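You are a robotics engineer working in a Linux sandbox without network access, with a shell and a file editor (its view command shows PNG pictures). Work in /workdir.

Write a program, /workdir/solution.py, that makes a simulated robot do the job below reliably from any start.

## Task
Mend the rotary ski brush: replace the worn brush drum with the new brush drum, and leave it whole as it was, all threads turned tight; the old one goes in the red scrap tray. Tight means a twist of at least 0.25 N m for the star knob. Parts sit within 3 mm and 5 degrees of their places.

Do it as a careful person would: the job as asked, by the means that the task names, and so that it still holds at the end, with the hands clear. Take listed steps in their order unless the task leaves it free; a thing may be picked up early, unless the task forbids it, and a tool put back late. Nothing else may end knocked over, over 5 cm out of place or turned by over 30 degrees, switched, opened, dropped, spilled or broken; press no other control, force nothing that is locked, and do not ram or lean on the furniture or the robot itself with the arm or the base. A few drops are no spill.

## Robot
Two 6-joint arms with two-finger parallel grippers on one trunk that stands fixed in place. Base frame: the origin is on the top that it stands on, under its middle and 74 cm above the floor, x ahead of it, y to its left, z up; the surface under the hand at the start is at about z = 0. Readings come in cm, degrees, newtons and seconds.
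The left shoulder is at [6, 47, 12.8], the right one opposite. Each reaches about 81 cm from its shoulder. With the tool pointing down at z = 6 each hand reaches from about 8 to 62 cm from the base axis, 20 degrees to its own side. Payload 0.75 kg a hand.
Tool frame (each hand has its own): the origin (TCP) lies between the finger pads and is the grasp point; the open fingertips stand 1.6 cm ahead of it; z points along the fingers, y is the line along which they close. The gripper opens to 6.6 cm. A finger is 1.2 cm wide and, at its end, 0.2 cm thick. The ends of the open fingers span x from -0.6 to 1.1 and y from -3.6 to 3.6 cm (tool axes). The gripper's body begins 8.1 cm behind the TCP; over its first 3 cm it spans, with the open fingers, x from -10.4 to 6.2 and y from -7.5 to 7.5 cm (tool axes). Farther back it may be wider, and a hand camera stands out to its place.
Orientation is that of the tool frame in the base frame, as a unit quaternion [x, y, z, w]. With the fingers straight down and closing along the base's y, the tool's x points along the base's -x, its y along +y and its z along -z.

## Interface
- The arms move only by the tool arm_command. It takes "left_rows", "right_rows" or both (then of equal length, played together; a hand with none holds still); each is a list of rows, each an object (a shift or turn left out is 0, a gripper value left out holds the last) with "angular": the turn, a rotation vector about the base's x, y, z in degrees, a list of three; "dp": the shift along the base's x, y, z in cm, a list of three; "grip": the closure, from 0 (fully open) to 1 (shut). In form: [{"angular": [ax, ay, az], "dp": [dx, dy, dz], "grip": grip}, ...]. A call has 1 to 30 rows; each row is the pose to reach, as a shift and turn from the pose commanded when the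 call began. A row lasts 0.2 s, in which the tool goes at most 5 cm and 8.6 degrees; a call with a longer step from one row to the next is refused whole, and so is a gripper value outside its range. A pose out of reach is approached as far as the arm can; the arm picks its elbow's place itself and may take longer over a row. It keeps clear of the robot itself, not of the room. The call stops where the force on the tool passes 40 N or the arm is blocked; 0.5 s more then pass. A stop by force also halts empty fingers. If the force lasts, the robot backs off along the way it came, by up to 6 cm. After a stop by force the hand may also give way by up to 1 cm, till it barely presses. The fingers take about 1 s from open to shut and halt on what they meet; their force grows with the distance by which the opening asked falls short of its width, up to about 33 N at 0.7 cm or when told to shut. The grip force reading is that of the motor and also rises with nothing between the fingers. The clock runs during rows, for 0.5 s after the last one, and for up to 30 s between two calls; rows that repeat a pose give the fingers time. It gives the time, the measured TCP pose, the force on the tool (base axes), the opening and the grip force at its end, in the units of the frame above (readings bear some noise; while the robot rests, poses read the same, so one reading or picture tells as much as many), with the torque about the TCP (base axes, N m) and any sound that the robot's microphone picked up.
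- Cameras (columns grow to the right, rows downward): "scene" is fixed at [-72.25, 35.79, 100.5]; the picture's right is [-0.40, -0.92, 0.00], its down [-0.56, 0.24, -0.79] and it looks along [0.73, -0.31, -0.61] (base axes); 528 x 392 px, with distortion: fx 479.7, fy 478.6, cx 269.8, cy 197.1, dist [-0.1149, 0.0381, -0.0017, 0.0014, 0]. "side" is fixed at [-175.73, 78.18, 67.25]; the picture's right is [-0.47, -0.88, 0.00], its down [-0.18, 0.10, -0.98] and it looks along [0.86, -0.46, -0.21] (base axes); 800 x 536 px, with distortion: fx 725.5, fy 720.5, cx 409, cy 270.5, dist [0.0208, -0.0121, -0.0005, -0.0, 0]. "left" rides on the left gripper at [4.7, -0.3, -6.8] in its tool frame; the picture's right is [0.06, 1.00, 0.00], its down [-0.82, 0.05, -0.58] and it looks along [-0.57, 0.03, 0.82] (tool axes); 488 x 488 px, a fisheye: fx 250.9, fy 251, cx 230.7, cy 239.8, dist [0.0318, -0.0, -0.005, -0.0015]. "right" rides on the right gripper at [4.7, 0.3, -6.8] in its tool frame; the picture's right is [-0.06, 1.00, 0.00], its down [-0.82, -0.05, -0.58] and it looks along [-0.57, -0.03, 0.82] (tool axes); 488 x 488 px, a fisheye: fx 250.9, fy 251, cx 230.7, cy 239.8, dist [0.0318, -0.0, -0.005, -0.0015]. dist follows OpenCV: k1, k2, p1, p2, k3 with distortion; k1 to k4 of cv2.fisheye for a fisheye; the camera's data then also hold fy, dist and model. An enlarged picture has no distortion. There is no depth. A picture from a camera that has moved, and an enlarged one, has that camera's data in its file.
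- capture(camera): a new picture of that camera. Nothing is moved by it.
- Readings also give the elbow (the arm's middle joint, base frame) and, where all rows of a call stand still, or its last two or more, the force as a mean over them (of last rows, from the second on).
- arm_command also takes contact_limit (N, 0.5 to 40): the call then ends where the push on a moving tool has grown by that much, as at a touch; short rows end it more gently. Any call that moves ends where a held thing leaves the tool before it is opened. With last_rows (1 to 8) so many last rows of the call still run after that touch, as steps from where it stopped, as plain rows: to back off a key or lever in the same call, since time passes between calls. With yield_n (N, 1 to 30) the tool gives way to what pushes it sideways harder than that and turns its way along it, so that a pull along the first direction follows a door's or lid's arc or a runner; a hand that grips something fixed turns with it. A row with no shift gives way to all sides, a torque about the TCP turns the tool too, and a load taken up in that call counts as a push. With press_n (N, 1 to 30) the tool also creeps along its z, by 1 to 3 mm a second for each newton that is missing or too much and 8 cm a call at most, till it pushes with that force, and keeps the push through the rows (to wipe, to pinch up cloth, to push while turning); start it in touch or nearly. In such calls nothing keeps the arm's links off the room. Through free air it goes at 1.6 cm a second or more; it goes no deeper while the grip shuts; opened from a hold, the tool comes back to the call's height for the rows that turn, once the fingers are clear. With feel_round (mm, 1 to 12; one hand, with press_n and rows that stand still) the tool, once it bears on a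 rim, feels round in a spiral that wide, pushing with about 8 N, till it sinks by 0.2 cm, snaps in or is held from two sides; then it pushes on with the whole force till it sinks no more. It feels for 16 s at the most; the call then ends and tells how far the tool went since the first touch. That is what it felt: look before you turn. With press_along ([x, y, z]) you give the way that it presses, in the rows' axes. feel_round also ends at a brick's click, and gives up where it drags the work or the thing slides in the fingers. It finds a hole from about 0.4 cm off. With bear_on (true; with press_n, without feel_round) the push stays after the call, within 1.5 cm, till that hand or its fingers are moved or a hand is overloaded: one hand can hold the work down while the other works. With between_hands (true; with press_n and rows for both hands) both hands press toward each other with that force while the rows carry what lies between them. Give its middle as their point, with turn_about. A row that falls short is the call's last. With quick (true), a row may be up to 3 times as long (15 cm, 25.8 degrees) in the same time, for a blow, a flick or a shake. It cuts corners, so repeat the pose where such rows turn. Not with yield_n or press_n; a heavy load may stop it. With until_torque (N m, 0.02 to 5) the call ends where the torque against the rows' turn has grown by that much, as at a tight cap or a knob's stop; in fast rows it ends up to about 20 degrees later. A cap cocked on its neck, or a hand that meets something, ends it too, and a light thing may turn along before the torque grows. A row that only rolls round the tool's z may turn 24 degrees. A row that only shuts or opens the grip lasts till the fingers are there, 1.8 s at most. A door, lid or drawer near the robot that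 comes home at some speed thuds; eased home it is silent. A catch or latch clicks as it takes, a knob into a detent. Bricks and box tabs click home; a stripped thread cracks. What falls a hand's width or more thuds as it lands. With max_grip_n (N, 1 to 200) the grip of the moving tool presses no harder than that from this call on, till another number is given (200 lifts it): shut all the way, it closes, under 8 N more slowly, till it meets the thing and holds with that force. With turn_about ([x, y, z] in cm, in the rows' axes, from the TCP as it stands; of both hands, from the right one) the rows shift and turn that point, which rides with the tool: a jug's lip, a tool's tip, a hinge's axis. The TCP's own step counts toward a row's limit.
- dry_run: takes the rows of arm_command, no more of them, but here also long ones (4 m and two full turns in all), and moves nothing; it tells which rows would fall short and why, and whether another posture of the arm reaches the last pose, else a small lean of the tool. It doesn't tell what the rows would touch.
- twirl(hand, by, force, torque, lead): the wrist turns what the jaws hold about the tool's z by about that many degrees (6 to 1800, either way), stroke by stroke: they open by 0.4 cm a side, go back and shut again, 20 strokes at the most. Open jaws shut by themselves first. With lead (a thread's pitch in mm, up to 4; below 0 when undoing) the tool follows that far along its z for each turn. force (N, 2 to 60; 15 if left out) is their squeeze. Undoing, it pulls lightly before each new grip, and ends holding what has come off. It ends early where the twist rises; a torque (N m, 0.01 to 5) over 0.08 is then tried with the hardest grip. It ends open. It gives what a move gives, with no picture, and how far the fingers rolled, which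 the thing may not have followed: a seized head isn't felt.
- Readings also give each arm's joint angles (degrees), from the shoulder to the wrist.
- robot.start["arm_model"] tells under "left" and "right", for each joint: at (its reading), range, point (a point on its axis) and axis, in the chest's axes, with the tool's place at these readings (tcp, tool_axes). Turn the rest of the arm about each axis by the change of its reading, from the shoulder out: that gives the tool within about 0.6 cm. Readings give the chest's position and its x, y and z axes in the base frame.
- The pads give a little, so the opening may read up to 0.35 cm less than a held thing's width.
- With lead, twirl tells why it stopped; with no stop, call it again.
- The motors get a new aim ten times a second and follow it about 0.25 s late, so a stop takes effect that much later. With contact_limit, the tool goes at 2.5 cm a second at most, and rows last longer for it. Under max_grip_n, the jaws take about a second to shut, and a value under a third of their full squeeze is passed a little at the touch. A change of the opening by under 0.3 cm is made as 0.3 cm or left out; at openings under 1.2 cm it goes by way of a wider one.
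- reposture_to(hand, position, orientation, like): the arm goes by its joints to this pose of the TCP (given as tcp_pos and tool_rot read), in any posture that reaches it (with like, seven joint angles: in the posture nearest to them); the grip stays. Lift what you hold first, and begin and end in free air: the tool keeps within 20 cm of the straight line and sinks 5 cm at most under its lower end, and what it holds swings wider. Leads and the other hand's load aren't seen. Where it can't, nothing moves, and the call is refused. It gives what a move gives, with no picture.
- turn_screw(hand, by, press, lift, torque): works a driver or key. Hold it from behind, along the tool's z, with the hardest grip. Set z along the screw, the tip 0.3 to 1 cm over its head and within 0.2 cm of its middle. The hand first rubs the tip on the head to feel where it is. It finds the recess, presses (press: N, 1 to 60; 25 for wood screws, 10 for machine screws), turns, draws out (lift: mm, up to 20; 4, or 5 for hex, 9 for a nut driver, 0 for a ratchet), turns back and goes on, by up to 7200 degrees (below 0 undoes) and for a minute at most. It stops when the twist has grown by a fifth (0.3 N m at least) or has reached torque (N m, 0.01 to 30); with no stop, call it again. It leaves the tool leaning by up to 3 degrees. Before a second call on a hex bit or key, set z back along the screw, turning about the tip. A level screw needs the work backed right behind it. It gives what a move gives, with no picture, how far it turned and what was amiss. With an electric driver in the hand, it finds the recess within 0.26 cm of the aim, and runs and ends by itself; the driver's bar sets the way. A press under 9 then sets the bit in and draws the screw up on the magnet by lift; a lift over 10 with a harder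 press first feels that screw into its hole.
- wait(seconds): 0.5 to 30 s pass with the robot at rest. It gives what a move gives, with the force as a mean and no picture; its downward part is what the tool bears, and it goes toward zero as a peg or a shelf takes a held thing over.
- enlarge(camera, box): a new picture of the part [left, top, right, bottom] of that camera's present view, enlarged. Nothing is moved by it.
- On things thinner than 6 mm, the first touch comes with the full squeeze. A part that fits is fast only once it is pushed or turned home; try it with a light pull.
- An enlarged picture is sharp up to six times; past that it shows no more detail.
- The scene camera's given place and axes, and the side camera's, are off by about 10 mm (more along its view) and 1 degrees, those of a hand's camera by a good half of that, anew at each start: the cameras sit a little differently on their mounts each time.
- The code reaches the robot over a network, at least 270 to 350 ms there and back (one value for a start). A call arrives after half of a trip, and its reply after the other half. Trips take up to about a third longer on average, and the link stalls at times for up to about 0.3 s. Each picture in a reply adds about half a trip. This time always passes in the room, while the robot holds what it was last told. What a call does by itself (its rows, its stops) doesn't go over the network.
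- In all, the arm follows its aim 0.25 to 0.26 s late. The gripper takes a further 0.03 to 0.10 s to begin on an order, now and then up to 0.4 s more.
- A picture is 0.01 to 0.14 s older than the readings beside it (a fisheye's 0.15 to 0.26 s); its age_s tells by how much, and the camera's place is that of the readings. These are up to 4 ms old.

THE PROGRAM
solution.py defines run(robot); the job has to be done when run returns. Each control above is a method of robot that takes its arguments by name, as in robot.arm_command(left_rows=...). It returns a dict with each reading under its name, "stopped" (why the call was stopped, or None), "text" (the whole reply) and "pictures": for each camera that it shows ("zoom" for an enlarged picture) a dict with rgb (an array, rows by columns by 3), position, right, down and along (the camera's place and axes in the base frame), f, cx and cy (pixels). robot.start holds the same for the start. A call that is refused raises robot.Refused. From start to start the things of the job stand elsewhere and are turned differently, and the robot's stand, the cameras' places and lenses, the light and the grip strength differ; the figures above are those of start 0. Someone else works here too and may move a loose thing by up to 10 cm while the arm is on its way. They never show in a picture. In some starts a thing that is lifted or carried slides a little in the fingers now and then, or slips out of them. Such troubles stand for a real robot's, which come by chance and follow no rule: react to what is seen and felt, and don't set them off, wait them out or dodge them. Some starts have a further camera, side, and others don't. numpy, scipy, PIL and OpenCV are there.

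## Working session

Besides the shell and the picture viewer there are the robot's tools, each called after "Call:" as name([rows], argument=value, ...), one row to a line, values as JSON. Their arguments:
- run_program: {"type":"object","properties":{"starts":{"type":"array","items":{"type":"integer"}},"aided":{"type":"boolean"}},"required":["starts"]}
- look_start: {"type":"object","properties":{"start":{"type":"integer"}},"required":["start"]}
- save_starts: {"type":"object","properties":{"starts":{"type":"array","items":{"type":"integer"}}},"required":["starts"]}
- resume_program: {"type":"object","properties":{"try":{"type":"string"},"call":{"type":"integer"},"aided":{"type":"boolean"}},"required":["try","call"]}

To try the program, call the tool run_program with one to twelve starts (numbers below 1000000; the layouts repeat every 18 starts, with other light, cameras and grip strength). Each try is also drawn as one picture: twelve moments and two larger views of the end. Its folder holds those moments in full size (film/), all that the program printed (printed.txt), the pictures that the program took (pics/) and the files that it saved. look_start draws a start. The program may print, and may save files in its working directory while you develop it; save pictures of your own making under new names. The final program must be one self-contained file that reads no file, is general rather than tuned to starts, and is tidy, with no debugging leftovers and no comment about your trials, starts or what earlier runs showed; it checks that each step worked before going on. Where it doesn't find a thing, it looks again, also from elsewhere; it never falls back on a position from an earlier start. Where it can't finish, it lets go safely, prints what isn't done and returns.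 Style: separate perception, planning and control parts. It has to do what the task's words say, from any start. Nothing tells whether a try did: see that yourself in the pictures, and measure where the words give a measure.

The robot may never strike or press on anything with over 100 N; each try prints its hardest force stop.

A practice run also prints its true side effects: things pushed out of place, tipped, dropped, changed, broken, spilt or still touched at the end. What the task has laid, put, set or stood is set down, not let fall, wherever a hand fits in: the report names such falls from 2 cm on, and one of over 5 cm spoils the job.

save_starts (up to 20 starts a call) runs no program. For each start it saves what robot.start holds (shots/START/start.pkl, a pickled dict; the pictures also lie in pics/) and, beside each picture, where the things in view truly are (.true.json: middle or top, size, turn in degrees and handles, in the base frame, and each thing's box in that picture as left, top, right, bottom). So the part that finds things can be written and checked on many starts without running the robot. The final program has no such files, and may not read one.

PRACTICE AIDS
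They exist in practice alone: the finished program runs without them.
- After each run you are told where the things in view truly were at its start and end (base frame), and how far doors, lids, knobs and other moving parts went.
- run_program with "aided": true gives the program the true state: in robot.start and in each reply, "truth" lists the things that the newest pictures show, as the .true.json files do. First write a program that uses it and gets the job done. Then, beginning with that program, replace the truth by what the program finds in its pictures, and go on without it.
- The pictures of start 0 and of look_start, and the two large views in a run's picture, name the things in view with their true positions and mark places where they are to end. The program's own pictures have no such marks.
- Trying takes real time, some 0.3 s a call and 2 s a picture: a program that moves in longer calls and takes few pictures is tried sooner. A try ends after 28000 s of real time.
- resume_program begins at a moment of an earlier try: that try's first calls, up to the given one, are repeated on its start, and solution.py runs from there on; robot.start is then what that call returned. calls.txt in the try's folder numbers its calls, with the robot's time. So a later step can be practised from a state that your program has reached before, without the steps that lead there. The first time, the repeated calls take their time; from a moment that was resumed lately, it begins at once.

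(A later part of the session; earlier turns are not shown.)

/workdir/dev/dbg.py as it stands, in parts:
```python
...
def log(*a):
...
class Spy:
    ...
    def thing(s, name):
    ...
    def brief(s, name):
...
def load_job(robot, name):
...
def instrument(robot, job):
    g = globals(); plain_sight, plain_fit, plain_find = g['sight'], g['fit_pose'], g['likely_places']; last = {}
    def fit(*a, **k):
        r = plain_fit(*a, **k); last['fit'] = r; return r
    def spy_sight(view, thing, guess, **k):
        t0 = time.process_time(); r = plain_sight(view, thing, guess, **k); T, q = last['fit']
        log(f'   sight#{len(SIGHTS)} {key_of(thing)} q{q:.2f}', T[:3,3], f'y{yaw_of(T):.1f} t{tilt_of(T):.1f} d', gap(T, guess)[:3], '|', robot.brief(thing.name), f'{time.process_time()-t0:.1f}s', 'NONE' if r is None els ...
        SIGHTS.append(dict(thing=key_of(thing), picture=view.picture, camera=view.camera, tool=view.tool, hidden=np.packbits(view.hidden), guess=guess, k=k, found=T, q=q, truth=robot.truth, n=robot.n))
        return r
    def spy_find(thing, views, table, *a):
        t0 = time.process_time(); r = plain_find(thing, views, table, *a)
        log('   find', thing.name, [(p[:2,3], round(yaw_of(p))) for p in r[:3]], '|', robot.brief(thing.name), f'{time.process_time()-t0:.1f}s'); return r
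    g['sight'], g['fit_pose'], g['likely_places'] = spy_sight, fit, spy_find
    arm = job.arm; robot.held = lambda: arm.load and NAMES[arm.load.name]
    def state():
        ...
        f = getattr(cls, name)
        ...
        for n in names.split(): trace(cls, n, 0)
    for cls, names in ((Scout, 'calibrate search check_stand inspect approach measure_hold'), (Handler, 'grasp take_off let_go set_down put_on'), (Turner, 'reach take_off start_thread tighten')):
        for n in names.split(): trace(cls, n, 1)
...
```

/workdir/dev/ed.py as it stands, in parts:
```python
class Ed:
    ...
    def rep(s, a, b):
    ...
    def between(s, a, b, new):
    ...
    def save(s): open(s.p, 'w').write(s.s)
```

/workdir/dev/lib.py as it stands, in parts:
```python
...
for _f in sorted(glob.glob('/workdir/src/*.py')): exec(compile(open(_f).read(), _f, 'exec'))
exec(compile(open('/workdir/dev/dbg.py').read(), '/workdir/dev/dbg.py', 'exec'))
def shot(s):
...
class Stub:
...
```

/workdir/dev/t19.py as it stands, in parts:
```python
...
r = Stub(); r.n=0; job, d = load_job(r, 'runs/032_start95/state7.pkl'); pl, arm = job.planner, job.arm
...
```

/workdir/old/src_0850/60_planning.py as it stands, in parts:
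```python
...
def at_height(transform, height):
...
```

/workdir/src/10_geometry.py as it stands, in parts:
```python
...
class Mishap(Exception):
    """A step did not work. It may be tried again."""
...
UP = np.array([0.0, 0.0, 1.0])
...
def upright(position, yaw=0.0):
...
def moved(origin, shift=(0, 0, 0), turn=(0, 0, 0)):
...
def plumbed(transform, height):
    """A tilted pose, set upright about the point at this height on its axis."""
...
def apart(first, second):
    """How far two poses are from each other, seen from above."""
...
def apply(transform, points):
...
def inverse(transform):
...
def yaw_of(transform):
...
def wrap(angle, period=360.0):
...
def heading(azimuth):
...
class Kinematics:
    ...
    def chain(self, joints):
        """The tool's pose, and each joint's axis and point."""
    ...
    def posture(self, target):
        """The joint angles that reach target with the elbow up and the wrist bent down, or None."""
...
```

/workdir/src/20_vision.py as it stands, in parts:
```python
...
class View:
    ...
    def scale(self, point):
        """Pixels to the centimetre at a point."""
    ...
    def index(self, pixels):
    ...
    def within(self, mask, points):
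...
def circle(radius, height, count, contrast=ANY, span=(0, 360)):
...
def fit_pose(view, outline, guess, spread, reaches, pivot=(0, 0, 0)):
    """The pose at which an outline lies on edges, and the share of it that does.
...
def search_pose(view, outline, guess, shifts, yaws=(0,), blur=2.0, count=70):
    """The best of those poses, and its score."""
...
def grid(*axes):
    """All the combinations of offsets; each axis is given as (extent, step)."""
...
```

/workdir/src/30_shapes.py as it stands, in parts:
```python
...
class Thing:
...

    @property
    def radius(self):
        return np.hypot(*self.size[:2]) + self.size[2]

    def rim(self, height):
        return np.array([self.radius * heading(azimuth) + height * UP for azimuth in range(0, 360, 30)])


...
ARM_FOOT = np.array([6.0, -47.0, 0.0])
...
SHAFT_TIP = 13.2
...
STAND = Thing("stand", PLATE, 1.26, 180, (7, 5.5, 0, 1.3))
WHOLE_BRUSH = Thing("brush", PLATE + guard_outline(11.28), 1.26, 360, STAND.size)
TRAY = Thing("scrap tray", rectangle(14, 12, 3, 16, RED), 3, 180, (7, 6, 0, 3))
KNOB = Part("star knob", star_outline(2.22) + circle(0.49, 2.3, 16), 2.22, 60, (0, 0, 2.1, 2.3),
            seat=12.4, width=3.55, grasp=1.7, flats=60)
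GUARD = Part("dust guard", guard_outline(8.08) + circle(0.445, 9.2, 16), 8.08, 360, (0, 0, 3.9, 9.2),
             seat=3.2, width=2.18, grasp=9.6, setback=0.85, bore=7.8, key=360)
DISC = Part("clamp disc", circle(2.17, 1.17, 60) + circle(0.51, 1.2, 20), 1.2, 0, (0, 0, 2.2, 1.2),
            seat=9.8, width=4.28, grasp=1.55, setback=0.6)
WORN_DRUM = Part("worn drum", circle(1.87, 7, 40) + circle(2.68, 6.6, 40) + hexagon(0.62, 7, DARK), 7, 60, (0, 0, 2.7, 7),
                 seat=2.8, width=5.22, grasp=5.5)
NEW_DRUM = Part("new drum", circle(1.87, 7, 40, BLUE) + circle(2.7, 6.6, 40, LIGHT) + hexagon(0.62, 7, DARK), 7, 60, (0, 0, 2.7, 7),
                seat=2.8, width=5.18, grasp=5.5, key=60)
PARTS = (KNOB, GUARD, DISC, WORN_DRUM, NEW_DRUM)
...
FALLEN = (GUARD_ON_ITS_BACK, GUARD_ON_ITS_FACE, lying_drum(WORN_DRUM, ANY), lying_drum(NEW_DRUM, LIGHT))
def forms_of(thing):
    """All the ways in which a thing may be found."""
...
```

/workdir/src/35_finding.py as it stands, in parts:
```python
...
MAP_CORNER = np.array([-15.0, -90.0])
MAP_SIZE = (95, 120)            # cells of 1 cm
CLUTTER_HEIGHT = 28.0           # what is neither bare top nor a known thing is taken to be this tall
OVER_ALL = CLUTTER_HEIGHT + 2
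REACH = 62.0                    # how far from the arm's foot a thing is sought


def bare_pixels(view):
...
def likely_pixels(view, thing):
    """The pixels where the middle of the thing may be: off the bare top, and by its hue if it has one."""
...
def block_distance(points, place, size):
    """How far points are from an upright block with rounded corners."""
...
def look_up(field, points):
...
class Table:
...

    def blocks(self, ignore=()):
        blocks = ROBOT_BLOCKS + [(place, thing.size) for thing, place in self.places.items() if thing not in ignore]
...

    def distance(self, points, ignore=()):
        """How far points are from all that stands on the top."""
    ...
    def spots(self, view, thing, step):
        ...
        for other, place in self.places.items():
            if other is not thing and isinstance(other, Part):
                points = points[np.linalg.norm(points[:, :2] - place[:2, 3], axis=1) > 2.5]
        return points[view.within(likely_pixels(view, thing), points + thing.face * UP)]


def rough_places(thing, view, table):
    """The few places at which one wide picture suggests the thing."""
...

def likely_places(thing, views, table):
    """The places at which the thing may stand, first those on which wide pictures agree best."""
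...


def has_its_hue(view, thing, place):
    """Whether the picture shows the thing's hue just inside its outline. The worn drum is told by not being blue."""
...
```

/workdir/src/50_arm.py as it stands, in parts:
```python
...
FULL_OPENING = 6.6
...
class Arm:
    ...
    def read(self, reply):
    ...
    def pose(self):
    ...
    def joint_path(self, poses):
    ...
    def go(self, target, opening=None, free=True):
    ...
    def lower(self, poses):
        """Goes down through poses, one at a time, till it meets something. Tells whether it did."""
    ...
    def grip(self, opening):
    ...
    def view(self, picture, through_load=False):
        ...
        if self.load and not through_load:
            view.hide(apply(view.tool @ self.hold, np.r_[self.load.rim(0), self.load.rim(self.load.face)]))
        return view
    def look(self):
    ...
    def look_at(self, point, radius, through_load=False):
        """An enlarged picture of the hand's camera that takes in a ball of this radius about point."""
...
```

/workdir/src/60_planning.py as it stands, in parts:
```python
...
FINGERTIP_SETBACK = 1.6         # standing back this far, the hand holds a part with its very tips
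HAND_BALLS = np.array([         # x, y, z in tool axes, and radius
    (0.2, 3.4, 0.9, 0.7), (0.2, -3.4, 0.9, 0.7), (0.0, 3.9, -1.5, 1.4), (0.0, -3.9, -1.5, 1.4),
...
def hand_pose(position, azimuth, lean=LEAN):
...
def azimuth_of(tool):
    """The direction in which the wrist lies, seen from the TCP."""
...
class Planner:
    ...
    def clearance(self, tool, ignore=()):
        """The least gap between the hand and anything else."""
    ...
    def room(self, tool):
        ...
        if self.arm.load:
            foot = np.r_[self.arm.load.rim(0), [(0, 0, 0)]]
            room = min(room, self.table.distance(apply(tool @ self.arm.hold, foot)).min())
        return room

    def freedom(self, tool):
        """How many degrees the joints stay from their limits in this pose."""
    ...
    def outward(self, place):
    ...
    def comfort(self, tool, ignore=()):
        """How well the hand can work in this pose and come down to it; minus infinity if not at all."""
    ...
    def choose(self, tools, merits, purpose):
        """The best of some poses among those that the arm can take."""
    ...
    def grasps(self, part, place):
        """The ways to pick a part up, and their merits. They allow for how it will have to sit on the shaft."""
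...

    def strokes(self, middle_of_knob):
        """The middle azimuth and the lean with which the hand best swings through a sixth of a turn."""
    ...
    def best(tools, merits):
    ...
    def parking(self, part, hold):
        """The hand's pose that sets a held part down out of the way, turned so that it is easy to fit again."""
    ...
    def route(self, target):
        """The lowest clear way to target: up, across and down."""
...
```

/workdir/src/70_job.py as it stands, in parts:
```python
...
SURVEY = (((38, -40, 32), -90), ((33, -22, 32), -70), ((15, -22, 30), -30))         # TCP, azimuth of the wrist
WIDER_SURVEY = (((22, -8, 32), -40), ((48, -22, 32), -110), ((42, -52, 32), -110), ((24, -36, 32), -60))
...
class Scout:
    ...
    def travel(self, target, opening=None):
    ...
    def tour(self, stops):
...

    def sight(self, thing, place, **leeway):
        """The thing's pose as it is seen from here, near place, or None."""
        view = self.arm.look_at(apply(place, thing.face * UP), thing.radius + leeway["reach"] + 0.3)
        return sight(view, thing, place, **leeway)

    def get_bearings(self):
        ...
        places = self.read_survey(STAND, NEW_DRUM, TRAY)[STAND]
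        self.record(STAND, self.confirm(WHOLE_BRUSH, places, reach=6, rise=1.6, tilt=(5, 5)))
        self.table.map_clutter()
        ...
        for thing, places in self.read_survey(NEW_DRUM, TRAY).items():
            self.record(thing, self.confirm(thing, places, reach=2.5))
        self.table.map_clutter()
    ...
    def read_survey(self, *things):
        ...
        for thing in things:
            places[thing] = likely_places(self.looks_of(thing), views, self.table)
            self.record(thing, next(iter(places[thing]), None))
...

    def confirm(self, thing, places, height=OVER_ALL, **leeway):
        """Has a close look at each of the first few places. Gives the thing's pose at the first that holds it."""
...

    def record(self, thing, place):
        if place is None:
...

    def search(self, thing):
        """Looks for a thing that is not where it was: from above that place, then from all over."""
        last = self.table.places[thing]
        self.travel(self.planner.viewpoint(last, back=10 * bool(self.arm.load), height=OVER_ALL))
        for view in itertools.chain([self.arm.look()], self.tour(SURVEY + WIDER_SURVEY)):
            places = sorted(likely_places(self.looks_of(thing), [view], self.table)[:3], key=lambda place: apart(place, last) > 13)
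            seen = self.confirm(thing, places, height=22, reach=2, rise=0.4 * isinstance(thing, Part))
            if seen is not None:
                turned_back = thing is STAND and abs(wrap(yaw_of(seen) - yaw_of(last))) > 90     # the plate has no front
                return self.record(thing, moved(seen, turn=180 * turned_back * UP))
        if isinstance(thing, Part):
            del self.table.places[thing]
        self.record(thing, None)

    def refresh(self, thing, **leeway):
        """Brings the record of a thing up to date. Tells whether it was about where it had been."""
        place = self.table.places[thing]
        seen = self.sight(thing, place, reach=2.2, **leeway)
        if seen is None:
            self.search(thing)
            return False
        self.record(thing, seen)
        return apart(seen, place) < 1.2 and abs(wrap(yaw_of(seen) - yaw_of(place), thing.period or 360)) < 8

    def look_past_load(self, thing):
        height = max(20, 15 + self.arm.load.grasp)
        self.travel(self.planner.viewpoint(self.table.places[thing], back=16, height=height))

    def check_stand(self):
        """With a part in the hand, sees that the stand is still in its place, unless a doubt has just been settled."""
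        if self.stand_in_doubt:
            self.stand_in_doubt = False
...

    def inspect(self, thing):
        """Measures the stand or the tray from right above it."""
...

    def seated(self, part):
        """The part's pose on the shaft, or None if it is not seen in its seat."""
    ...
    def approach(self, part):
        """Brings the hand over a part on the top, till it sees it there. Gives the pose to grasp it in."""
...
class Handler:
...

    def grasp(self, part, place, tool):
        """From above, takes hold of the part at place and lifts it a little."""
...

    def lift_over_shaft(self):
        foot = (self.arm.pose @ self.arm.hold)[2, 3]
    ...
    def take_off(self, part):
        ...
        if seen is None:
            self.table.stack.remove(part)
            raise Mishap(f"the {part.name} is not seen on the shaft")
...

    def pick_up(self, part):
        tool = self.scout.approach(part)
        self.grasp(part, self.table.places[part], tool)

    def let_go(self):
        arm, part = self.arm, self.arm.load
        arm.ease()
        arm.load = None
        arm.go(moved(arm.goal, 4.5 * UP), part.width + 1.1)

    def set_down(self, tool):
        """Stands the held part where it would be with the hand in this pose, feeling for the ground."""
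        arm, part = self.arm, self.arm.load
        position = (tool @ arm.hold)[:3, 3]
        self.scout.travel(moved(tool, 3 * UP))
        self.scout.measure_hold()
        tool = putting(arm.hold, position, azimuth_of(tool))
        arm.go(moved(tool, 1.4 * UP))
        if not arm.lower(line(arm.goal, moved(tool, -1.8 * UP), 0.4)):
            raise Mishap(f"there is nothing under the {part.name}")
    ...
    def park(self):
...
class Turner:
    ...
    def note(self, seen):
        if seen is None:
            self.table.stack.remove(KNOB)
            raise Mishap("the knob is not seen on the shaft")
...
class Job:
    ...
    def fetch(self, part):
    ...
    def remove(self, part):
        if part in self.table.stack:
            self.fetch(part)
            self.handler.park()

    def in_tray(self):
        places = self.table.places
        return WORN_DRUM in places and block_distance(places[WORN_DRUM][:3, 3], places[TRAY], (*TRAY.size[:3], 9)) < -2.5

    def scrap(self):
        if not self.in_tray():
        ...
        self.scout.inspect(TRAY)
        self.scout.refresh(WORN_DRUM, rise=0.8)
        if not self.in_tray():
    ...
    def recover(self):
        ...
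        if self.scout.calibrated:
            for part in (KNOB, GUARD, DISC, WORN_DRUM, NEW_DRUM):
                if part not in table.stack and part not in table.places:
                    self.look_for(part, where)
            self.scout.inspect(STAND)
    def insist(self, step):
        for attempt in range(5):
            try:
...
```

```bash
cd /workdir; cp -r src old/src_1145; cat dev/ed.py; cat dev/t20.py | head -40; grep -n -A40 "MISHAP" runs/032_start95/log.txt | cut -c1-230 | head -70; ls runs/032_start95/pics | tail -30 | tr '\n' ' '
```

```text
class Ed:
    def __init__(s, p): s.p = '/workdir/src/' + p if '/' not in p else p; s.s = open(s.p).read()
    def rep(s, a, b):
        assert s.s.count(a) == 1, (s.s.count(a), a)
        s.s = s.s.replace(a, b); return s
    def between(s, a, b, new):
        i = s.s.index(a); j = s.s.index(b, i); s.s = s.s[:i] + new + s.s[j:]; return s
    def save(s): open(s.p, 'w').write(s.s)
exec(open('/workdir/dev/lib.py').read())
ims = []
for run, idx in (('032_start95', (49,50,54,61)), ('032_start106', (54,56,59,62))):
    S = load_sights('runs/'+run)
    for k in idx:
        s = S[k]; v = s['view']; t = s['truth']['dust guard']; out = []
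        for F in FALLEN[:2]:
            g = upright(np.r_[t['centre'][:2], 0], t['yaw'] + 90)
            shifts = grid((2.5, .2), (2.5, .2), (0.4, 0.4))
            rough, sc = search_pose(v, F.outline, g, shifts, (-6, 0, 6, 174, 180, 186), 4, 45)
            f, q = fit_pose(v, F.outline, rough, np.array([1,1,.5,0,0,12])+.005, (12,8,4), F.face*UP); out.append((q, f, F))
        print(run, k, t['centre'], t['yaw'], [(round(q,2), f[:3,3], round(yaw_of(f))) for q, f, F in out])
        ims.append(cv2.resize(overlay(v, out[0][2].outline.at(out[0][1]), None, 1), (400,400)))
cv2.imwrite('tmp/m.png', np.vstack([np.hstack(ims[:4]), np.hstack(ims[4:])]))
413:!!!! MISHAP 327 605.4 the dust guard slipped out of the fingers p[ 36.43 -39.19  18.12] az-73 err[ 13.06 -12.15  -6.48] w0.0 F[0.1, -0.4, -0.8] Tz-0.02
414-[327 605.4] recover 
415-    [328 607.1] follow  3 1  p[ 36.53 -39.22  19.45] az-73 err[ 0.1  -0.03  0.45] w3.0 F[-0.5, -0.4, -3.9] Tz0.03 
416-    [329 608.7] grip 7  p[ 36.56 -39.15  19.6 ] az-73 err[0.13 0.04 0.6 ] w6.6 F[-0.4, 0.0, -2.5] Tz0.01 
417-[329 608.7] look_for dust guard 
418- [329 608.7] inspect stand
419-    [331 612.9] follow  7  p[ 11.42 -16.77  18.95] az0 err[ 0.31 -0.01  0.45] w6.6 F[-3.3, -6.1, -1.8] Tz-0.12 
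420-   sight#48 stand q0.91 [ 11.08 -16.74   0.17] y-46.3 t0.0 d [-0.03  0.02  0.01] | stand [10.6, -16.3, 6.6] y-45.0 t0 f0.0 0.1s 
421-   sight#49 dust guard q0.22 [ 11.02 -16.73   3.  ] y-75.4 t0.0 d [-0.05  0.01 -0.2 ] | dust guard [42.3, -47.0, 2.6] y-121.0 t90 f-1.1 0.7s NONE
422- [333 612.9] search dust guard
423-    [335 619.3] follow    p[ 36.43 -38.61  30.04] az-79 err[-0.    0.58  0.04] w6.6 F[-0.3, -0.1, -4.5] Tz-0.02 
424-   find dust guard [(array([ -9.37, -33.45]), -92), (array([ -5.77, -37.16]), 13), (array([ 41.9 , -47.11]), -162)] | dust guard [42.3, -47.0, 2.6] y-121.0 t90 f-1.1 0.8s
425-    [338 623.7] follow    p[ 41.39 -50.97  22.26] az-100 err[0.18 0.08 0.26] w6.6 F[1.8, 1.0, 3.5] Tz-0.05 
426-   sight#50 dust guard q0.22 [ 42.08 -48.74  -0.41] y-154.1 t0.0 d [ 0.17 -1.63 -0.41] | dust guard [42.3, -47.0, 2.6] y-121.0 t90 f-1.1 0.4s NONE
427-    [341 629.9] follow    p[  0.79 -33.84  22.48] az-0 err[ 0.16 -0.4   0.48] w6.6 F[2.6, 2.7, 3.0] Tz-0.15 
428-   sight#51 dust guard q0.08 [-10.23 -34.41   0.26] y-80.2 t0.0 d [-0.86 -0.96  0.26] | dust guard [42.3, -47.0, 2.6] y-121.0 t90 f-1.1 0.3s NONE
429-    [344 633.2] follow    p[ -1.7  -37.24  21.9 ] az0 err[ 0.07 -0.08 -0.1 ] w6.6 F[3.1, 1.7, 2.3] Tz0.02 
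430-   sight#52 dust guard q0.09 [ -7.76 -38.64   0.51] y19.8 t0.0 d [-1.99 -1.48  0.51] | dust guard [42.3, -47.0, 2.6] y-121.0 t90 f-1.1 0.3s NONE
431-    [346 638.3] follow    p[ 38.56 -39.13  31.61] az-90 err[ 0.56  0.87 -0.39] w6.6 F[-7.3, 0.8, -5.1] Tz0.09 
432-   find dust guard [(array([ 60.25, -18.98]), -28), (array([-14.6 ,   5.56]), 24), (array([ 41.79, -46.86]), -160)] | dust guard [42.3, -47.0, 2.6] y-121.0 t90 f-1.1 0.9s
433-    [349 642.4] follow    p[ 41.05 -50.61  21.94] az-100 err[-0.04  0.19 -0.06] w6.6 F[1.1, -0.7, 3.0] Tz0.02 
434-   sight#53 dust guard q0.15 [ 41.11 -47.85  -0.47] y-159.7 t0.0 d [-0.67 -0.99 -0.47] | dust guard [42.3, -47.0, 2.6] y-121.0 t90 f-1.1 0.4s NONE
435-    [352 646.9] follow    p[ 54.99 -27.74  21.22] az-120 err[-0.26 -0.11 -0.78] w6.6 F[-9.6, -2.4, -2.8] Tz0.12 
436-   sight#54 dust guard q0.22 [ 60.08 -19.1    0.14] y-31.7 t0.0 d [-0.18 -0.12  0.14] | dust guard [42.3, -47.0, 2.6] y-121.0 t90 f-1.1 0.4s NONE
437:!!!! MISHAP 353 646.9 the hand has no room to look p[ 54.99 -27.74  21.22] az-120 err[-0.26 -0.11 -0.78] w6.6 F[-9.6, -2.4, -2.8] Tz0.12
438-[353 646.9] recover 
439-    [354 649.5] follow  7 1  p[ 55.23 -27.92  21.22] az-120 err[ 0.23 -0.17 -0.  ] w6.6 F[-0.6, -1.2, 0.8] Tz0.02 
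440-    [355 650.6] grip 7  p[ 55.18 -27.92  21.14] az-120 err[ 0.18 -0.18 -0.08] w6.6 F[-3.6, -0.8, 0.0] Tz0.01 
441- [355 650.6] inspect stand
442-    [357 656.4] follow  7  p[ 11.33 -16.83  18.51] az-0 err[ 0.25 -0.09  0.01] w6.6 F[3.5, 6.5, 0.4] Tz-0.07 
443-   sight#55 stand q0.92 [ 11.11 -16.77   0.18] y-46.3 t0.0 d [ 0.03 -0.03  0.01] | stand [10.6, -16.3, 6.6] y-45.0 t0 f0.0 0.1s 
444-[358 656.4] fit dust guard
445- [358 656.4] approach dust guard
446-    [360 661.3] follow  7  p[ 37.19 -39.66  14.15] az-40 err[0.11 0.08 0.05] w6.6 F[-6.8, -0.1, -1.0] Tz-0.16 
447-   sight#56 dust guard q0.10 [ 37.48 -39.09  -0.14] y-18.2 t0.0 d [ 1.05  0.1  -0.14] | dust guard [42.3, -47.0, 2.6] y-121.0 t90 f-1.1 1.4s NONE
448- [361 661.3] search dust guard
449-    [363 666.4] follow    p[ 36.55 -39.    30.15] az-80 err[0.12 0.19 0.15] w6.6 F[-0.5, 0.4, -5.3] Tz0.01 
450-   find dust guard [(array([ -8.24, -34.7 ]), 8), (array([ -5.75, -37.22]), 6), (array([ 41.92, -47.18]), 178)] | dust guard [42.3, -47.0, 2.6] y-121.0 t90 f-1.1 0.9s
451-    [366 670.6] follow    p[ 40.9  -51.09  21.85] az-100 err[-0.33  0.03 -0.15] w6.6 F[1.4, -0.1, 3.0] Tz-0.05 
452-   sight#57 dust guard q0.18 [ 41.38 -47.97   0.45] y-173.0 t0.0 d [-0.55 -0.78  0.45] | dust guard [42.3, -47.0, 2.6] y-121.0 t90 f-1.1 0.4s NONE
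453-    [369 677.0] follow    p[  1.5  -31.49  22.35] az20 err[ 0.33 -0.21  0.35] w6.6 F[2.0, 4.6, 1.6] Tz-0.16 
454-   sight#58 dust guard q0.10 [-10.5  -36.44  -0.21] y8.6 t0.0 d [-2.27 -1.74 -0.21] | dust guard [42.3, -47.0, 2.6] y-121.0 t90 f-1.1 0.4s NONE
455-    [372 680.5] follow    p[ -1.92 -37.12  22.4 ] az0 err[-0.16  0.1   0.4 ] w6.6 F[0.1, 2.7, 3.0] Tz0.02 
456-   sight#59 dust guard q0.07 [ -7.37 -39.22   0.08] y10.1 t0.0 d [-1.62 -2.    0.08] | dust guard [42.3, -47.0, 2.6] y-121.0 t90 f-1.1 0.3s NONE
457-    [374 685.5] follow    p[ 38.19 -40.2   31.47] az-90 err[ 0.19 -0.2  -0.53] w6.6 F[-7.4, 1.5, -5.6] Tz0.04 
458-   find dust guard [(array([ 60.2 , -19.08]), -29), (array([-14.68,   3.86]), 24), (array([ 42.06, -47.17]), -168)] | dust guard [42.3, -47.0, 2.6] y-121.0 t90 f-1.1 0.7s
459-    [377 689.5] follow    p[ 41.37 -51.28  21.98] az-100 err[ 0.   -0.18 -0.02] w6.6 F[2.1, 0.2, 2.7] Tz-0.02 
460-   sight#60 dust guard q0.16 [ 42.05 -48.82  -0.41] y-159.2 t0.0 d [-0.01 -1.65 -0.41] | dust guard [42.3, -47.0, 2.6] y-121.0 t90 f-1.1 0.4s NONE
461-    [380 694.2] follow    p[ 58.44 -28.66  21.45] az-100 err[-0.02  0.27 -0.55] w6.6 F[-12.5, -2.0, -4.3] Tz0.09 
462-   sight#61 dust guard q0.30 [ 59.9  -19.28   0.35] y-36.3 t0.0 d [-0.29 -0.2   0.35] | dust guard [42.3, -47.0, 2.6] y-121.0 t90 f-1.1 0.3s NONE
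463:!!!! MISHAP 381 694.2 the hand has no room to look p[ 58.44 -28.66  21.45] az-100 err[-0.02  0.27 -0.55] w6.6 F[-12.5, -2.0, -4.3] Tz0.09
464-[381 694.2] recover 
465-    [382 696.6] follow  7 1  p[ 58.54 -28.74  21.39] az-100 err[ 0.1  -0.08 -0.06] w6.6 F[-10.1, -1.3, -2.5] Tz0.13 
466-    [383 697.7] grip 7  p[ 58.56 -28.75  21.4 ] az-100 err[ 0.12 -0.1  -0.04] w6.6 F[-9.6, -0.7, -2.8] Tz0.1 
467- [383 697.7] inspect stand
468-    [385 704.2] follow  7  p[ 11.37 -17.    18.77] az-0 err[ 0.27 -0.22  0.27] w6.6 F[0.7, 1.1, 3.2] Tz-0.08 
469-   sight#62 stand q0.91 [ 11.07 -16.79   0.15] y-46.4 t0.0 d [-0.03 -0.01 -0.02] | stand [10.6, -16.3, 6.6] y-45.0 t0 f0.0 0.1s 
470-[386 704.2] fit dust guard
471- [386 704.2] approach dust guard
472-    [388 709.0] follow  7  p[ 37.15 -39.88  13.88] az-41 err[ 0.07 -0.14 -0.22] w6.6 F[-6.9, 1.7, -1.3] Tz-0.12 
473-   sight#63 dust guard q0.07 [ 37.37 -39.25  -0.98] y-24.0 t0.0 d [ 0.94 -0.06 -0.98] | dust guard [42.3, -47.0, 2.6] y-121.0 t90 f-1.1 1.4s NONE
474- [389 709.0] search dust guard
475-    [391 714.3] follow    p[ 36.45 -39.26  29.68] az-80 err[ 0.02 -0.07 -0.32] w6.6 F[-0.4, 0.6, -3.6] Tz0.02 
476-   find dust guard [(array([ -3.41, -39.74]), -95), (array([ -8.22, -34.67]), -2), (array([ 41.92, -47.17]), -178)] | dust guard [42.3, -47.0, 2.6] y-121.0 t90 f-1.1 1.0s
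477-    [394 718.6] follow    p[ 41.08 -50.77  21.96] az-100 err[-0.15  0.34 -0.04] w6.6 F[-0.1, -0.4, 2.4] Tz-0.02 
478-   sight#64 dust guard q0.17 [ 41.33 -47.84  -0.1 ] y-170.8 t0.0 d [-0.58 -0.67 -0.1 ] | dust guard [42.3, -47.0, 2.6] y-121.0 t90 f-1.1 0.3s NONE
479-    [397 724.9] follow    p[  0.55 -38.29  22.53] az20 err[0.21 0.08 0.53] w6.6 F[0.6, 0.1, 2.4] Tz-0.05 
480-   sight#65 dust guard q0.10 [ -1.99 -40.96   0.45] y-108.2 t0.0 d [ 1.42 -1.23  0.45] | dust guard [42.3, -47.0, 2.6] y-121.0 t90 f-1.1 0.4s NONE
481-    [400 728.3] follow    p[  1.22 -31.08  21.95] az20 err[ 0.04  0.17 -0.05] w6.6 F[0.6, -5.1, -3.4] Tz0.1 
482-   sight#66 dust guard q0.11 [-10.15 -35.81   0.26] y1.2 t0.0 d [-1.93 -1.14  0.26] | dust guard [42.3, -47.0, 2.6] y-121.0 t90 f-1.1 0.4s NONE
445_zoom.json 445_zoom.png 448_zoom.json 448_zoom.png 451_zoom.json 451_zoom.png 453_right.json 453_right.png 456_zoom.json 456_zoom.png 460_zoom.json 460_zoom.png 465_zoom.json 465_zoom.png 468_zoom.json 468_zoom.png 471_right.json 471_right.png 474_zoom.json 474_zoom.png 477_zoom.json 477_zoom.png 480_zoom.json 480_zoom.png 483_right.json 483_right.png 486_zoom.json 486_zoom.png 489_zoom.json 489_zoom.png 
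```

```bash
cd /workdir; cat > tmp/p.py <<'EOF'
import sys; sys.path.insert(0, '/workdir/dev')
from ed import Ed
e = Ed('35_finding.py')
e.rep('''REACH = 62.0                    # how far from the arm's foot a thing is sought
''', '''REACH = 62.0                    # how far from the arm's foot a thing is sought
SURE = 0.58                     # a thing is seen when this share of its outline lies on edges
''')
e.rep('''            if other is not thing and isinstance(other, Part):
                points = points[np.linalg.norm(points[:, :2] - place[:2, 3], axis=1) > 2.5]
        return points[view.within(likely_pixels(view, thing), points + thing.face * UP)]
''', '''            if other not in forms_of(thing) and isinstance(other, (Part, Fallen)):
                points = points[np.linalg.norm(points[:, :2] - place[:2, 3], axis=1) > 2.5]
        rays = np.linspace(points + thing.face * UP, view.camera[:3, 3], 12)
        hidden = ((look_up(self.clutter, rays) < -3) & (rays[..., 2] < CLUTTER_HEIGHT)).any(0)
        return points[view.within(likely_pixels(view, thing), rays[0]) & ~hidden]
''')
e.between('def likely_places', 'def has_its_hue', '''def likely_places(forms, views, table):
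    """The places at which a thing may be in one of these forms, first those on which wide pictures agree best."""
    near = grid((1.8, 0.3), (1.8, 0.3), (0, 1))
    found = []
    for form, guess in [(form, guess) for form in forms for view in views for guess in rough_places(form, view, table)]:
        checks = [(*search_pose(view, form.outline, guess, near, (-5, 0, 5), blur=1.2), view) for view in views]
        found.append((sum(max(score, 0) ** 3 for _, score, _ in checks), form, *max(checks, key=lambda check: check[1])))
    places = []
    for _, form, guess, score, view in sorted(found, key=lambda entry: -entry[0]):
        if score > 0.3 and all(apart(guess, place) > 3 for place in places):
            place, _ = fit_pose(view, form.outline, guess, (1, 1, 0.01, 0.01, 0.01, 10), (4, 3))
            places.append(upright(place[:3, 3], yaw_of(place)))
    return places


''')
i = e.s.index('def sight(')
e.s = e.s[:i] + '''def fit_thing(view, thing, guess, reach, rise=0.0, turn=30.0, tilt=(0, 0)):
    """The pose that best fits a thing to a close picture, and how sure that is. It is sought within reach of guess
    sideways, within rise up and down, and turned and tilted (forward, sideways) by about so many degrees."""
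    face = thing.face * UP
    step = max(reach / 14, 0.05)
    turn = min(turn, thing.period / 2)
    shifts = grid((reach, step), (reach, step), (rise, 0.4))
    blur = max(1.5, 0.5 * step * view.scale(apply(guess, face)))
    rough, _ = search_pose(view, thing.outline, guess, shifts, grid((turn, 6))[:, 0], blur, count=45)
    spread = np.array([1, 1, max(rise, 0.15), *tilt, min(turn, 30)]) + 0.005
    found, share = fit_pose(view, thing.outline, rough, spread, (24, 18, 12, 8, 4)[0 if tilt[1] else 2:], face)
    to_camera = view.camera[:3, 3] - apply(found, face)
    from_above = to_camera @ found[:3, 2] > 0.4 * np.linalg.norm(to_camera)
    at_its_height = abs(found[2, 3] - guess[2, 3]) < rise + 0.03 * max(13, np.linalg.norm(to_camera))
    plausible = from_above and at_its_height and has_its_hue(view, thing, found)
    return found if any(tilt) else plumbed(found, thing.face), share * plausible


def identify(view, forms, guess, **leeway):
    """Which of these forms a close picture shows near guess, and its pose; None for the pose if it shows none."""
    form, place, share = max(((form, *fit_thing(view, form, guess, **leeway)) for form in forms), key=lambda fit: fit[2])
    return form, place if share > SURE else None


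def sight(view, thing, guess, **leeway):
    return identify(view, [thing], guess, **leeway)[1]


'''
e.save()

e = Ed('60_planning.py')
e.rep('''HAND_BALLS = ''', '''FINGERTIP = np.array([0.24, 0, 1.6])
HAND_BALLS = ''')
e.rep('''            foot = np.r_[self.arm.load.rim(0), [(0, 0, 0)]]
            room = min(room, self.table.distance(apply(tool @ self.arm.hold, foot)).min())
''', '''            room = min(room, self.table.distance(apply(tool @ self.arm.hold, self.arm.load.hull)).min())
''')
e.rep('''    def strokes(self''', '''    def raising(self, fallen):
        """The hand's pose that pinches a fallen part, leaning toward an end that is to come up."""
        tools = []
        for end, lean in itertools.product(np.arange(0, 360, fallen.period), (30, 40, -30, -40)):
            place = moved(self.table.places[fallen], turn=end * UP)
            tools.append(hand_pose(apply(place, fallen.pinch), yaw_of(place) + 180 * (lean < 0), lean) @ pose(-FINGERTIP))
        return self.choose(tools, [self.comfort(tool, [fallen]) for tool in tools], f"pick up the {fallen.name}")

    def strokes(self''')
e.save()

e = Ed('30_shapes.py')
e.rep('''    def rim(self, height):
        return np.array([self.radius * heading(azimuth) + height * UP for azimuth in range(0, 360, 30)])
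''', '''    @property
    def hull(self):
        """Points round its foot and round its face."""
        rim = np.array([self.radius * heading(azimuth) for azimuth in range(0, 360, 30)])
        return np.r_[[(0, 0, 0)], rim, rim + self.face * UP]
''')
e.save()
Ed('50_arm.py').rep('np.r_[self.load.rim(0), self.load.rim(self.load.face)]', 'self.load.hull').save()

e = Ed('70_job.py')
e.rep('''        view = self.arm.look_at(apply(place, thing.face * UP), thing.radius + leeway["reach"] + 0.3)
        return sight(view, thing, place, **leeway)
''', '''        return sight(self.close_up(thing, place, leeway["reach"]), thing, place, **leeway)
''')
e.rep('''    def sight(self, thing''', '''    def close_up(self, thing, place, reach):
        return self.arm.look_at(apply(place, thing.face * UP), thing.radius + reach + 0.3)

    def sight(self, thing''')
e.rep('self.confirm(WHOLE_BRUSH, places, reach=6, rise=1.6, tilt=(5, 5)))', 'self.confirm([WHOLE_BRUSH], places[:3], reach=6, rise=1.6, turn=12, tilt=(5, 5))[1])')
e.rep('self.confirm(thing, places, reach=2.5))', 'self.confirm([thing], places[:3], reach=2.5, turn=12)[1])')
e.rep('likely_places(self.looks_of(thing), views, self.table)', 'likely_places(self.looks_of(thing), views, self.table)')
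e.between('    def confirm(', '    def record(', '''    def confirm(self, forms, places, height=OVER_ALL, **leeway):
        """Has a close look at each place till it sees one of these forms. Gives that form and its pose, or None twice."""
        for place in places:
            try:
                viewpoint = self.planner.viewpoint(place, back=16 if self.arm.load else 4, height=height)
            except Mishap:
                continue
            self.travel(viewpoint)
            view = self.close_up(max(forms, key=lambda form: form.radius), place, leeway["reach"])
            form, seen = identify(view, forms, place, **leeway)
            if seen is not None:
                return form, plumbed(seen, SHAFT_TIP)
        return None, None

    def looks_of(self, thing):
        return [WHOLE_BRUSH] if thing is STAND and GUARD in self.table.stack else forms_of(thing)

''')
e.rep('likely_places(self.looks_of(thing), views, self.table)', 'likely_places(self.looks_of(thing)[:1], views, self.table)')
e.between('    def search(', '    def look_past_load', '''    def search(self, thing):
        """Looks for a thing that is not where it was, and may have fallen over: from above that place, then from all over."""
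        table, forms, loose = self.table, self.looks_of(thing), thing not in (STAND, TRAY)
        last, tried = table.places[thing], []
        self.travel(self.planner.viewpoint(last, back=10 * bool(self.arm.load), height=OVER_ALL))
        if loose:
            del table.places[thing]
        for view in itertools.chain([self.arm.look()], self.tour(SURVEY + WIDER_SURVEY)):
            places = [place for place in likely_places(forms, [view], table) if all(apart(place, old) > 3 for old in tried)]
            places = sorted(places[:3], key=lambda place: apart(place, last) > 13)
            tried += places
            places = [at_height(place, 0.5 * loose) for place in places]
            form, seen = self.confirm(forms, places, height=22, reach=2.5, rise=0.8 * loose, turn=180 if loose else 12)
            if seen is not None:
                turned_back = thing is STAND and abs(wrap(yaw_of(seen) - yaw_of(last))) > 90     # the plate has no front
                return self.record(form if loose else thing, moved(seen, turn=180 * turned_back * UP))
        self.record(thing, None)

    def refresh(self, thing, **leeway):
        """Brings the record of a thing up to date. Tells whether it was about where it had been."""
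        place = self.table.places[thing]
        seen = self.sight(thing, place, reach=2.2, **leeway)
        if seen is None:
            self.search(thing)
            if thing not in self.table.places:
                raise Mishap(f"the {thing.name} has tipped")
            return False
        self.record(thing, seen)
        return apart(seen, place) < 1.2 and abs(wrap(yaw_of(seen) - yaw_of(place), thing.period or 360)) < 8

''')
e.between('    def inspect(', '    def seated(', '''    def inspect(self, thing, height=18.5, rise=0.0):
        """Measures a thing from right above it."""
        for _ in range(4):
            self.travel(self.planner.viewpoint(self.table.places[thing], back=0, height=height), FULL_OPENING)
            if self.refresh(thing, turn=12, rise=rise):
                return
        raise Mishap(f"the {thing.name} cannot be measured")

''')
e.between('    def grasp(', '    def lift_over_shaft', '''    def grasp(self, part, place, tool, aside=(0, 0, 0)):
        """Takes hold of the part at place and lifts it a little. The hand comes straight down, or this far aside."""
        arm, beside = self.arm, moved(tool, aside)
        arm.go(moved(beside, 2.6 * UP), part.width + 2.2)
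        if arm.lower([moved(beside, height * UP) for height in (1.5, 0.7, 0)]) and arm.height > tool[2, 3] + 0.6:
            raise Mishap(f"the fingers met something over the {part.name}")
        if np.any(aside):
            arm.go(tool, free=False)
        arm.grip(0)
        if abs(arm.opening - part.width) > 0.5:
            raise Mishap(f"the fingers missed the {part.name}")
        self.lift(part, place)

    def lift(self, part, place):
        arm = self.arm
        arm.load, arm.hold = part, inverse(arm.pose) @ place
        self.table.forget(part)
        arm.go(moved(arm.goal, 1.5 * UP))

''')
e.rep('''    def pick_up(self, part):
        tool = self.scout.approach(part)
        self.grasp(part, self.table.places[part], tool)
''', '''    def pick_up(self, part):
        self.stand_up(part)
        tool = self.scout.approach(part)
        self.grasp(part, self.table.places[part], tool)

    def stand_up(self, part):
        """If the part lies on its side, picks it up and sets it down on its foot."""
        fallen = self.table.form_of(part)
        if fallen is part:
            return
        self.scout.inspect(fallen, height=12, rise=0.8)
        place, tool = self.table.places[fallen], self.planner.raising(fallen)
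        if tool[:3, 2] @ place[:3, 0] > 0:
            place = moved(place, turn=180 * UP)
        self.scout.travel(moved(tool, 5 * UP))
        self.grasp(part, place @ fallen.lie, tool, aside=0.8 * place[:3, 0])
        self.arm.go(at_height(self.arm.goal, 14))
        self.park()
''')
e.rep('''            self.fetch(part)
            self.handler.park()

    def in_tray(self):
        places = self.table.places
        return WORN_DRUM in places and block_distance(places[WORN_DRUM][:3, 3], places[TRAY], (*TRAY.size[:3], 9)) < -2.5
''', '''            self.fetch(part)
            self.handler.park()
        self.handler.stand_up(part)

    def in_tray(self):
        drum = self.table.places.get(self.table.form_of(WORN_DRUM))
        return drum is not None and block_distance(drum[:3, 3], self.table.places[TRAY], (*TRAY.size[:3], 9)) < -2.5
''')
e.rep('self.scout.refresh(WORN_DRUM, rise=0.8)', 'self.scout.refresh(self.table.form_of(WORN_DRUM), rise=0.8)')
e.rep('''            for part in (KNOB, GUARD, DISC, WORN_DRUM, NEW_DRUM):
                if part not in table.stack and part not in table.places:
''', '''            for part in PARTS:
                if part not in table.stack and table.form_of(part) is None:
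''')
e.rep('for attempt in range(5):', 'for attempt in range(8):')
e.save()

e = Ed('35_finding.py')
e.rep('''    def blocks(self''', '''    def form_of(self, part):
        """The form in which a part is on the top, or None if it is not known to be there."""
        return next((form for form in forms_of(part) if form in self.places), None)

    def forget(self, part):
        self.places.pop(self.form_of(part), None)
        if part in self.stack:
            self.stack.remove(part)

    def blocks(self''').save()
e = Ed('70_job.py'); e.s = e.s.replace('self.table.stack.remove(part)', 'self.table.forget(part)').replace('self.table.stack.remove(KNOB)', 'self.table.forget(KNOB)'); e.save()

e = Ed('/workdir/dev/dbg.py')
e.rep("g['sight'], g['fit_pose'], g['likely_places']; last", "g['fit_thing'], g['fit_pose'], g['likely_places']; last")
e.rep("'NONE' if r is None else ''", "'NONE' if r[1] <= SURE else ''")
e.rep("g['sight'], g['fit_pose'], g['likely_places'] = ", "g['fit_thing'], g['fit_pose'], g['likely_places'] = ")
e.rep("log('   find', thing.name, [(p[:2,3], round(yaw_of(p))) for p in r[:3]], '|', robot.brief(thing.name)", "log('   find', thing[0].name, [(*p[:2,3].round(1).tolist(), round(yaw_of(p))) for p in r[:4]], '|', robot.brief(thing[0].name)")
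e.rep("'grasp take_off let_go set_down put_on'", "'grasp take_off let_go set_down put_on stand_up'")
e.save()
EOF
python3 tmp/p.py; cat dev/t19.py; grep -n "====" runs/032_start95/log.txt runs/032_start106/log.txt | grep "step 7"; grep -n "rim(" src/*.py dev/dbg.py
```

```text
exec(open('/workdir/dev/lib.py').read())
r = Stub(); r.n=0; job, d = load_job(r, 'runs/032_start95/state7.pkl'); pl, arm = job.planner, job.arm
def low(tool): return (apply(tool, HAND_BALLS[:, :3])[:,2] - HAND_BALLS[:,3])[2:].min()
for z, leans in ((3.5, (20, 30, 45, -20, -30, -45)), (9, (-70, -60, -45, 45, 60, 70))):
  for R in (22, 35, 52):
    print('z', z, 'R', R, 'sides', list(range(-180, 180, 30)))
    for lean in leans:
        p = arm.shoulder*(1,1,0) + R*heading(20) + z*UP
        print(f'  lean {lean:4d} low {low(hand_pose(p, 0, lean)):.1f}', ' '.join(f'{max(pl.freedom(hand_pose(p, 20+s, lean)), -99):4.0f}' for s in range(-180, 180, 30)))
runs/032_start95/log.txt:388:==== step 7 at call 305
runs/032_start106/log.txt:419:==== step 7 at call 338
```

```bash
cd /workdir; cat > dev/t21.py <<'EOF'
exec(open('/workdir/dev/lib.py').read())
import copy
F = FALLEN[int(sys.argv[2])]
for xy in ((42.3,-47), (28,-36), (22,-24)):
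  for yaw in range(-180, 180, 45):
    r = Stub(); r.n=0; job, d = load_job(r, sys.argv[1]); pl, arm, table = job.planner, job.arm, job.table
    table.forget(F.part); place = upright((*xy, 0), yaw); table.places[F] = place; t0 = time.time(); msg = f'{xy} {yaw:4d} room {table.distance(place[:3,3][None], [F])[0]:.0f}'
    try:
        tool = pl.raising(F); lean = lambda t: np.degrees(np.arctan2(-(t[:3,2] @ heading(azimuth_of(t))), -t[2,2]))
        if tool[:3, 2] @ place[:3, 0] > 0: place = moved(place, turn=180 * UP)
        msg += f' pick side {wrap(azimuth_of(tool)-pl.outward(tool)):.0f} lean {lean(tool):.0f} free {pl.freedom(tool):.0f} clr {pl.clearance(tool,[F]):.1f}'
        way = pl.route(moved(tool, 5*UP)); arm.joint_path(way)
        arm.load, arm.hold = F.part, inverse(tool) @ place @ F.lie; table.forget(F.part); arm.joints = arm.posture(at_height(tool, 14))
        end = pl.parking(F.part, arm.hold); way = pl.route(moved(end, 3*UP)); jp = arm.joint_path(way)
        low = min(apply(t @ arm.hold, F.part.hull)[:,2].min() for t in way)
        msg += f' | park {end[:2,3]} side {wrap(azimuth_of(end)-pl.outward(end)):.0f} lean {lean(end):.0f} free {pl.freedom(end):.0f} low {low:.1f} j6 {jp[0,5]:.0f}>{jp[-1,5]:.0f}'
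        p = end @ arm.hold; table.places[F.part] = upright(p[:3,3], yaw_of(p)); arm.load = None
        tools, merits = pl.grasps(F.part, table.places[F.part]); msg += f' | repick {max(merits):.1f}'
    except Mishap as e: msg += ' MISHAP ' + str(e)
    print(msg, f'{time.time()-t0:.1f}s')
EOF
python3 dev/t21.py runs/032_start95/state7.pkl 0
```

```text
(42.3, -47) -180 room 8 pick side 0 lean -30 free 33 clr 3.5 | park [ 36.97 -51.06] side -84 lean 60 free 36 low -0.6 j6 4>45 | repick 8.7 1.5s
(42.3, -47) -135 room 8 pick side -129 lean 40 free 41 clr 5.8 | park [ 36.68 -53.47] side -47 lean -50 free 37 low 0.7 j6 86>116 | repick 11.6 1.8s
(42.3, -47)  -90 room 8 pick side -83 lean 30 free 52 clr 6.0 | park [ 36.58 -53.3 ] side -47 lean -60 free 34 low -1.3 j6 65>131 | repick 11.6 1.7s
(42.3, -47)  -45 room 8 pick side 139 lean -30 free 28 clr 2.0 | park [ 36.97 -51.06] side -84 lean 60 free 36 low 3.0 j6 -143>45 | repick 8.7 1.7s
(42.3, -47)    0 room 8 MISHAP the hand has no room to pick up the fallen dust guard 0.0s
(42.3, -47)   45 room 8 pick side -139 lean -30 free 21 clr 4.4 | park [ 36.97 -51.06] side -84 lean 60 free 36 low 0.6 j6 151>45 | repick 8.7 1.7s
(42.3, -47)   90 room 8 pick side -97 lean -30 free 46 clr 3.1 | park [ 36.97 -51.06] side -84 lean 60 free 36 low -0.8 j6 122>45 | repick 8.7 1.8s
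(42.3, -47)  135 room 8 pick side -50 lean -30 free 45 clr 3.6 | park [ 36.97 -51.06] side -84 lean 60 free 36 low -1.7 j6 85>45 | repick 8.7 1.6s
(28, -36) -180 room 7 pick side -32 lean -30 free 18 clr 2.3 | park [ 36.97 -51.06] side -84 lean 60 free 36 low 0.7 j6 70>45 | repick 8.7 1.7s
(28, -36) -135 room 7 pick side 22 lean -30 free 16 clr 0.9 | park [ 36.97 -51.06] side -84 lean 60 free 36 low 2.9 j6 -46>45 | repick 8.7 1.9s
(28, -36)  -90 room 7 pick side -105 lean 40 free 34 clr 3.6 | park [ 36.68 -53.47] side -47 lean -50 free 37 low -2.2 j6 63>116 | repick 11.6 2.8s
(28, -36)  -45 room 7 pick side -62 lean 30 free 54 clr 1.8 | park [ 36.58 -53.3 ] side -47 lean -60 free 34 low -0.6 j6 45>131 | repick 11.6 3.1s
(28, -36)    0 room 7 pick side -22 lean 30 free 44 clr 2.8 | park [ 36.58 -53.3 ] side -47 lean -60 free 34 low 1.2 j6 19>131 | repick 11.6 3.4s
(28, -36)   45 room 7 pick side 16 lean 30 free 42 clr 2.2 | park [ 36.58 -53.3 ] side -47 lean -60 free 34 low 2.3 j6 -7>131 | repick 11.6 3.4s
(28, -36)   90 room 7 pick side -125 lean -30 free 23 clr 1.4 | park [ 36.97 -51.06] side -84 lean 60 free 36 low 0.6 j6 146>45 | repick 8.7 3.2s
(28, -36)  135 room 7 pick side -81 lean -30 free 16 clr 2.8 | park [ 36.97 -51.06] side -84 lean 60 free 36 low 0.1 j6 118>45 | repick 8.7 1.6s
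(22, -24) -180 room 5 MISHAP the hand has no room to pick up the fallen dust guard 0.0s
(22, -24) -135 room 5 pick side -12 lean -30 free 10 clr 2.8 | park [ 36.97 -51.06] side -84 lean 60 free 36 low 3.0 j6 31>45 | repick 8.7 1.6s
(22, -24)  -90 room 5 pick side -138 lean 40 free 22 clr 2.4 | park [ 36.68 -53.47] side -47 lean -50 free 37 low 1.0 j6 90>116 | repick 11.6 1.6s
(22, -24)  -45 room 5 pick side -90 lean 30 free 48 clr 0.4 | park [ 36.58 -53.3 ] side -47 lean -60 free 34 low -1.7 j6 65>131 | repick 11.6 2.4s
(22, -24)    0 room 5 pick side 131 lean -30 free 28 clr 0.1 | park [ 36.97 -51.06] side -84 lean 60 free 36 low 3.0 j6 -142>45 | repick 8.7 2.2s
(22, -24)   45 room 5 pick side -9 lean 30 free 24 clr -0.1 | park [ 36.58 -53.3 ] side -47 lean -60 free 34 low 1.9 j6 10>131 | repick 11.6 1.6s
(22, -24)   90 room 5 pick side -150 lean -30 free 9 clr 0.5 | park [ 36.97 -51.06] side -84 lean 60 free 36 low 3.0 j6 161>45 | repick 8.7 1.7s
(22, -24)  135 room 5 MISHAP the hand has no room to pick up the fallen dust guard 0.0s
```

```bash
cd /workdir; python3 - <<'EOF'
import sys; sys.path.insert(0, '/workdir/dev')
from ed import Ed
Ed('60_planning.py').rep('''            room = min(room, self.table.distance(apply(tool @ self.arm.hold, self.arm.load.hull)).min())
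''', '''            hull = apply(tool @ self.arm.hold, self.arm.load.hull)
            room = min(room, self.table.distance(hull).min(), hull[:, 2].min())
''').save()
EOF
cat > dev/t22.py <<'EOF'
exec(open('/workdir/dev/lib.py').read())
ims = []
for path in sys.argv[1:]:
    r = Stub(); r.n=0; job, d = load_job(r, path); t = job.table; K = 3
    im = np.full((*MAP_SIZE, 3), 255, np.uint8); im[~t.bare] = 200; im[t.clutter < 0] = (120,120,255)
    im = cv2.resize(im, None, fx=K, fy=K, interpolation=cv2.INTER_NEAREST)
    px = lambda p: (int((p[1]-MAP_CORNER[1]+.5)*K), int((p[0]-MAP_CORNER[0]+.5)*K))
    for th, p in t.places.items(): cv2.circle(im, px(p[:2,3]), int(th.radius*K), (0,150,0), 1)
    cv2.circle(im, px(ARM_FOOT), 6*K, (0,0,0), 1)
    for u in d['truth']:
        if 'size' in u and max(u['size']) > 15:
            T = upright(u['centre'], u['yaw']); c = [px(apply(T, (a*u['size'][0]/2, b*u['size'][1]/2, 0))) for a, b in ((1,1),(1,-1),(-1,-1),(-1,1))]
            cv2.polylines(im, [np.array(c)], True, (255,0,0), 1)
    im = np.ascontiguousarray(im[::-1, ::-1]); cv2.putText(im, path.split('/')[1], (5,15), 0, 0.5, (0,0,0)); ims.append(im)
while len(ims) % 4: ims.append(ims[0]*0)
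cv2.imwrite('tmp/m.png', np.vstack([np.hstack(ims[i:i+4]) for i in range(0, len(ims), 4)]))
print([ (u['name'], u.get('size')) for u in d['truth']])
EOF
python3 dev/t22.py runs/032_start{95,96,99,101,102,103,104,106}/state7.pkl
```

```text
[('new brush drum', [5.4, 5.3, 7.0]), ('clamp disc', [4.4, 4.4, 1.2]), ('dust guard', [7.8, 5.4, 9.2]), ('star knob', [4.2, 3.6, 2.3]), ('worn brush drum', [5.4, 5.3, 7.0]), ('scrap', [13.4, 11.4]), ('brush stand', [14.0, 11.0, 13.2]), ('red scrap tray', [14.0, 12.0, 3.0]), ('leaflet', [42.0, 19.3, 26.5])]
```

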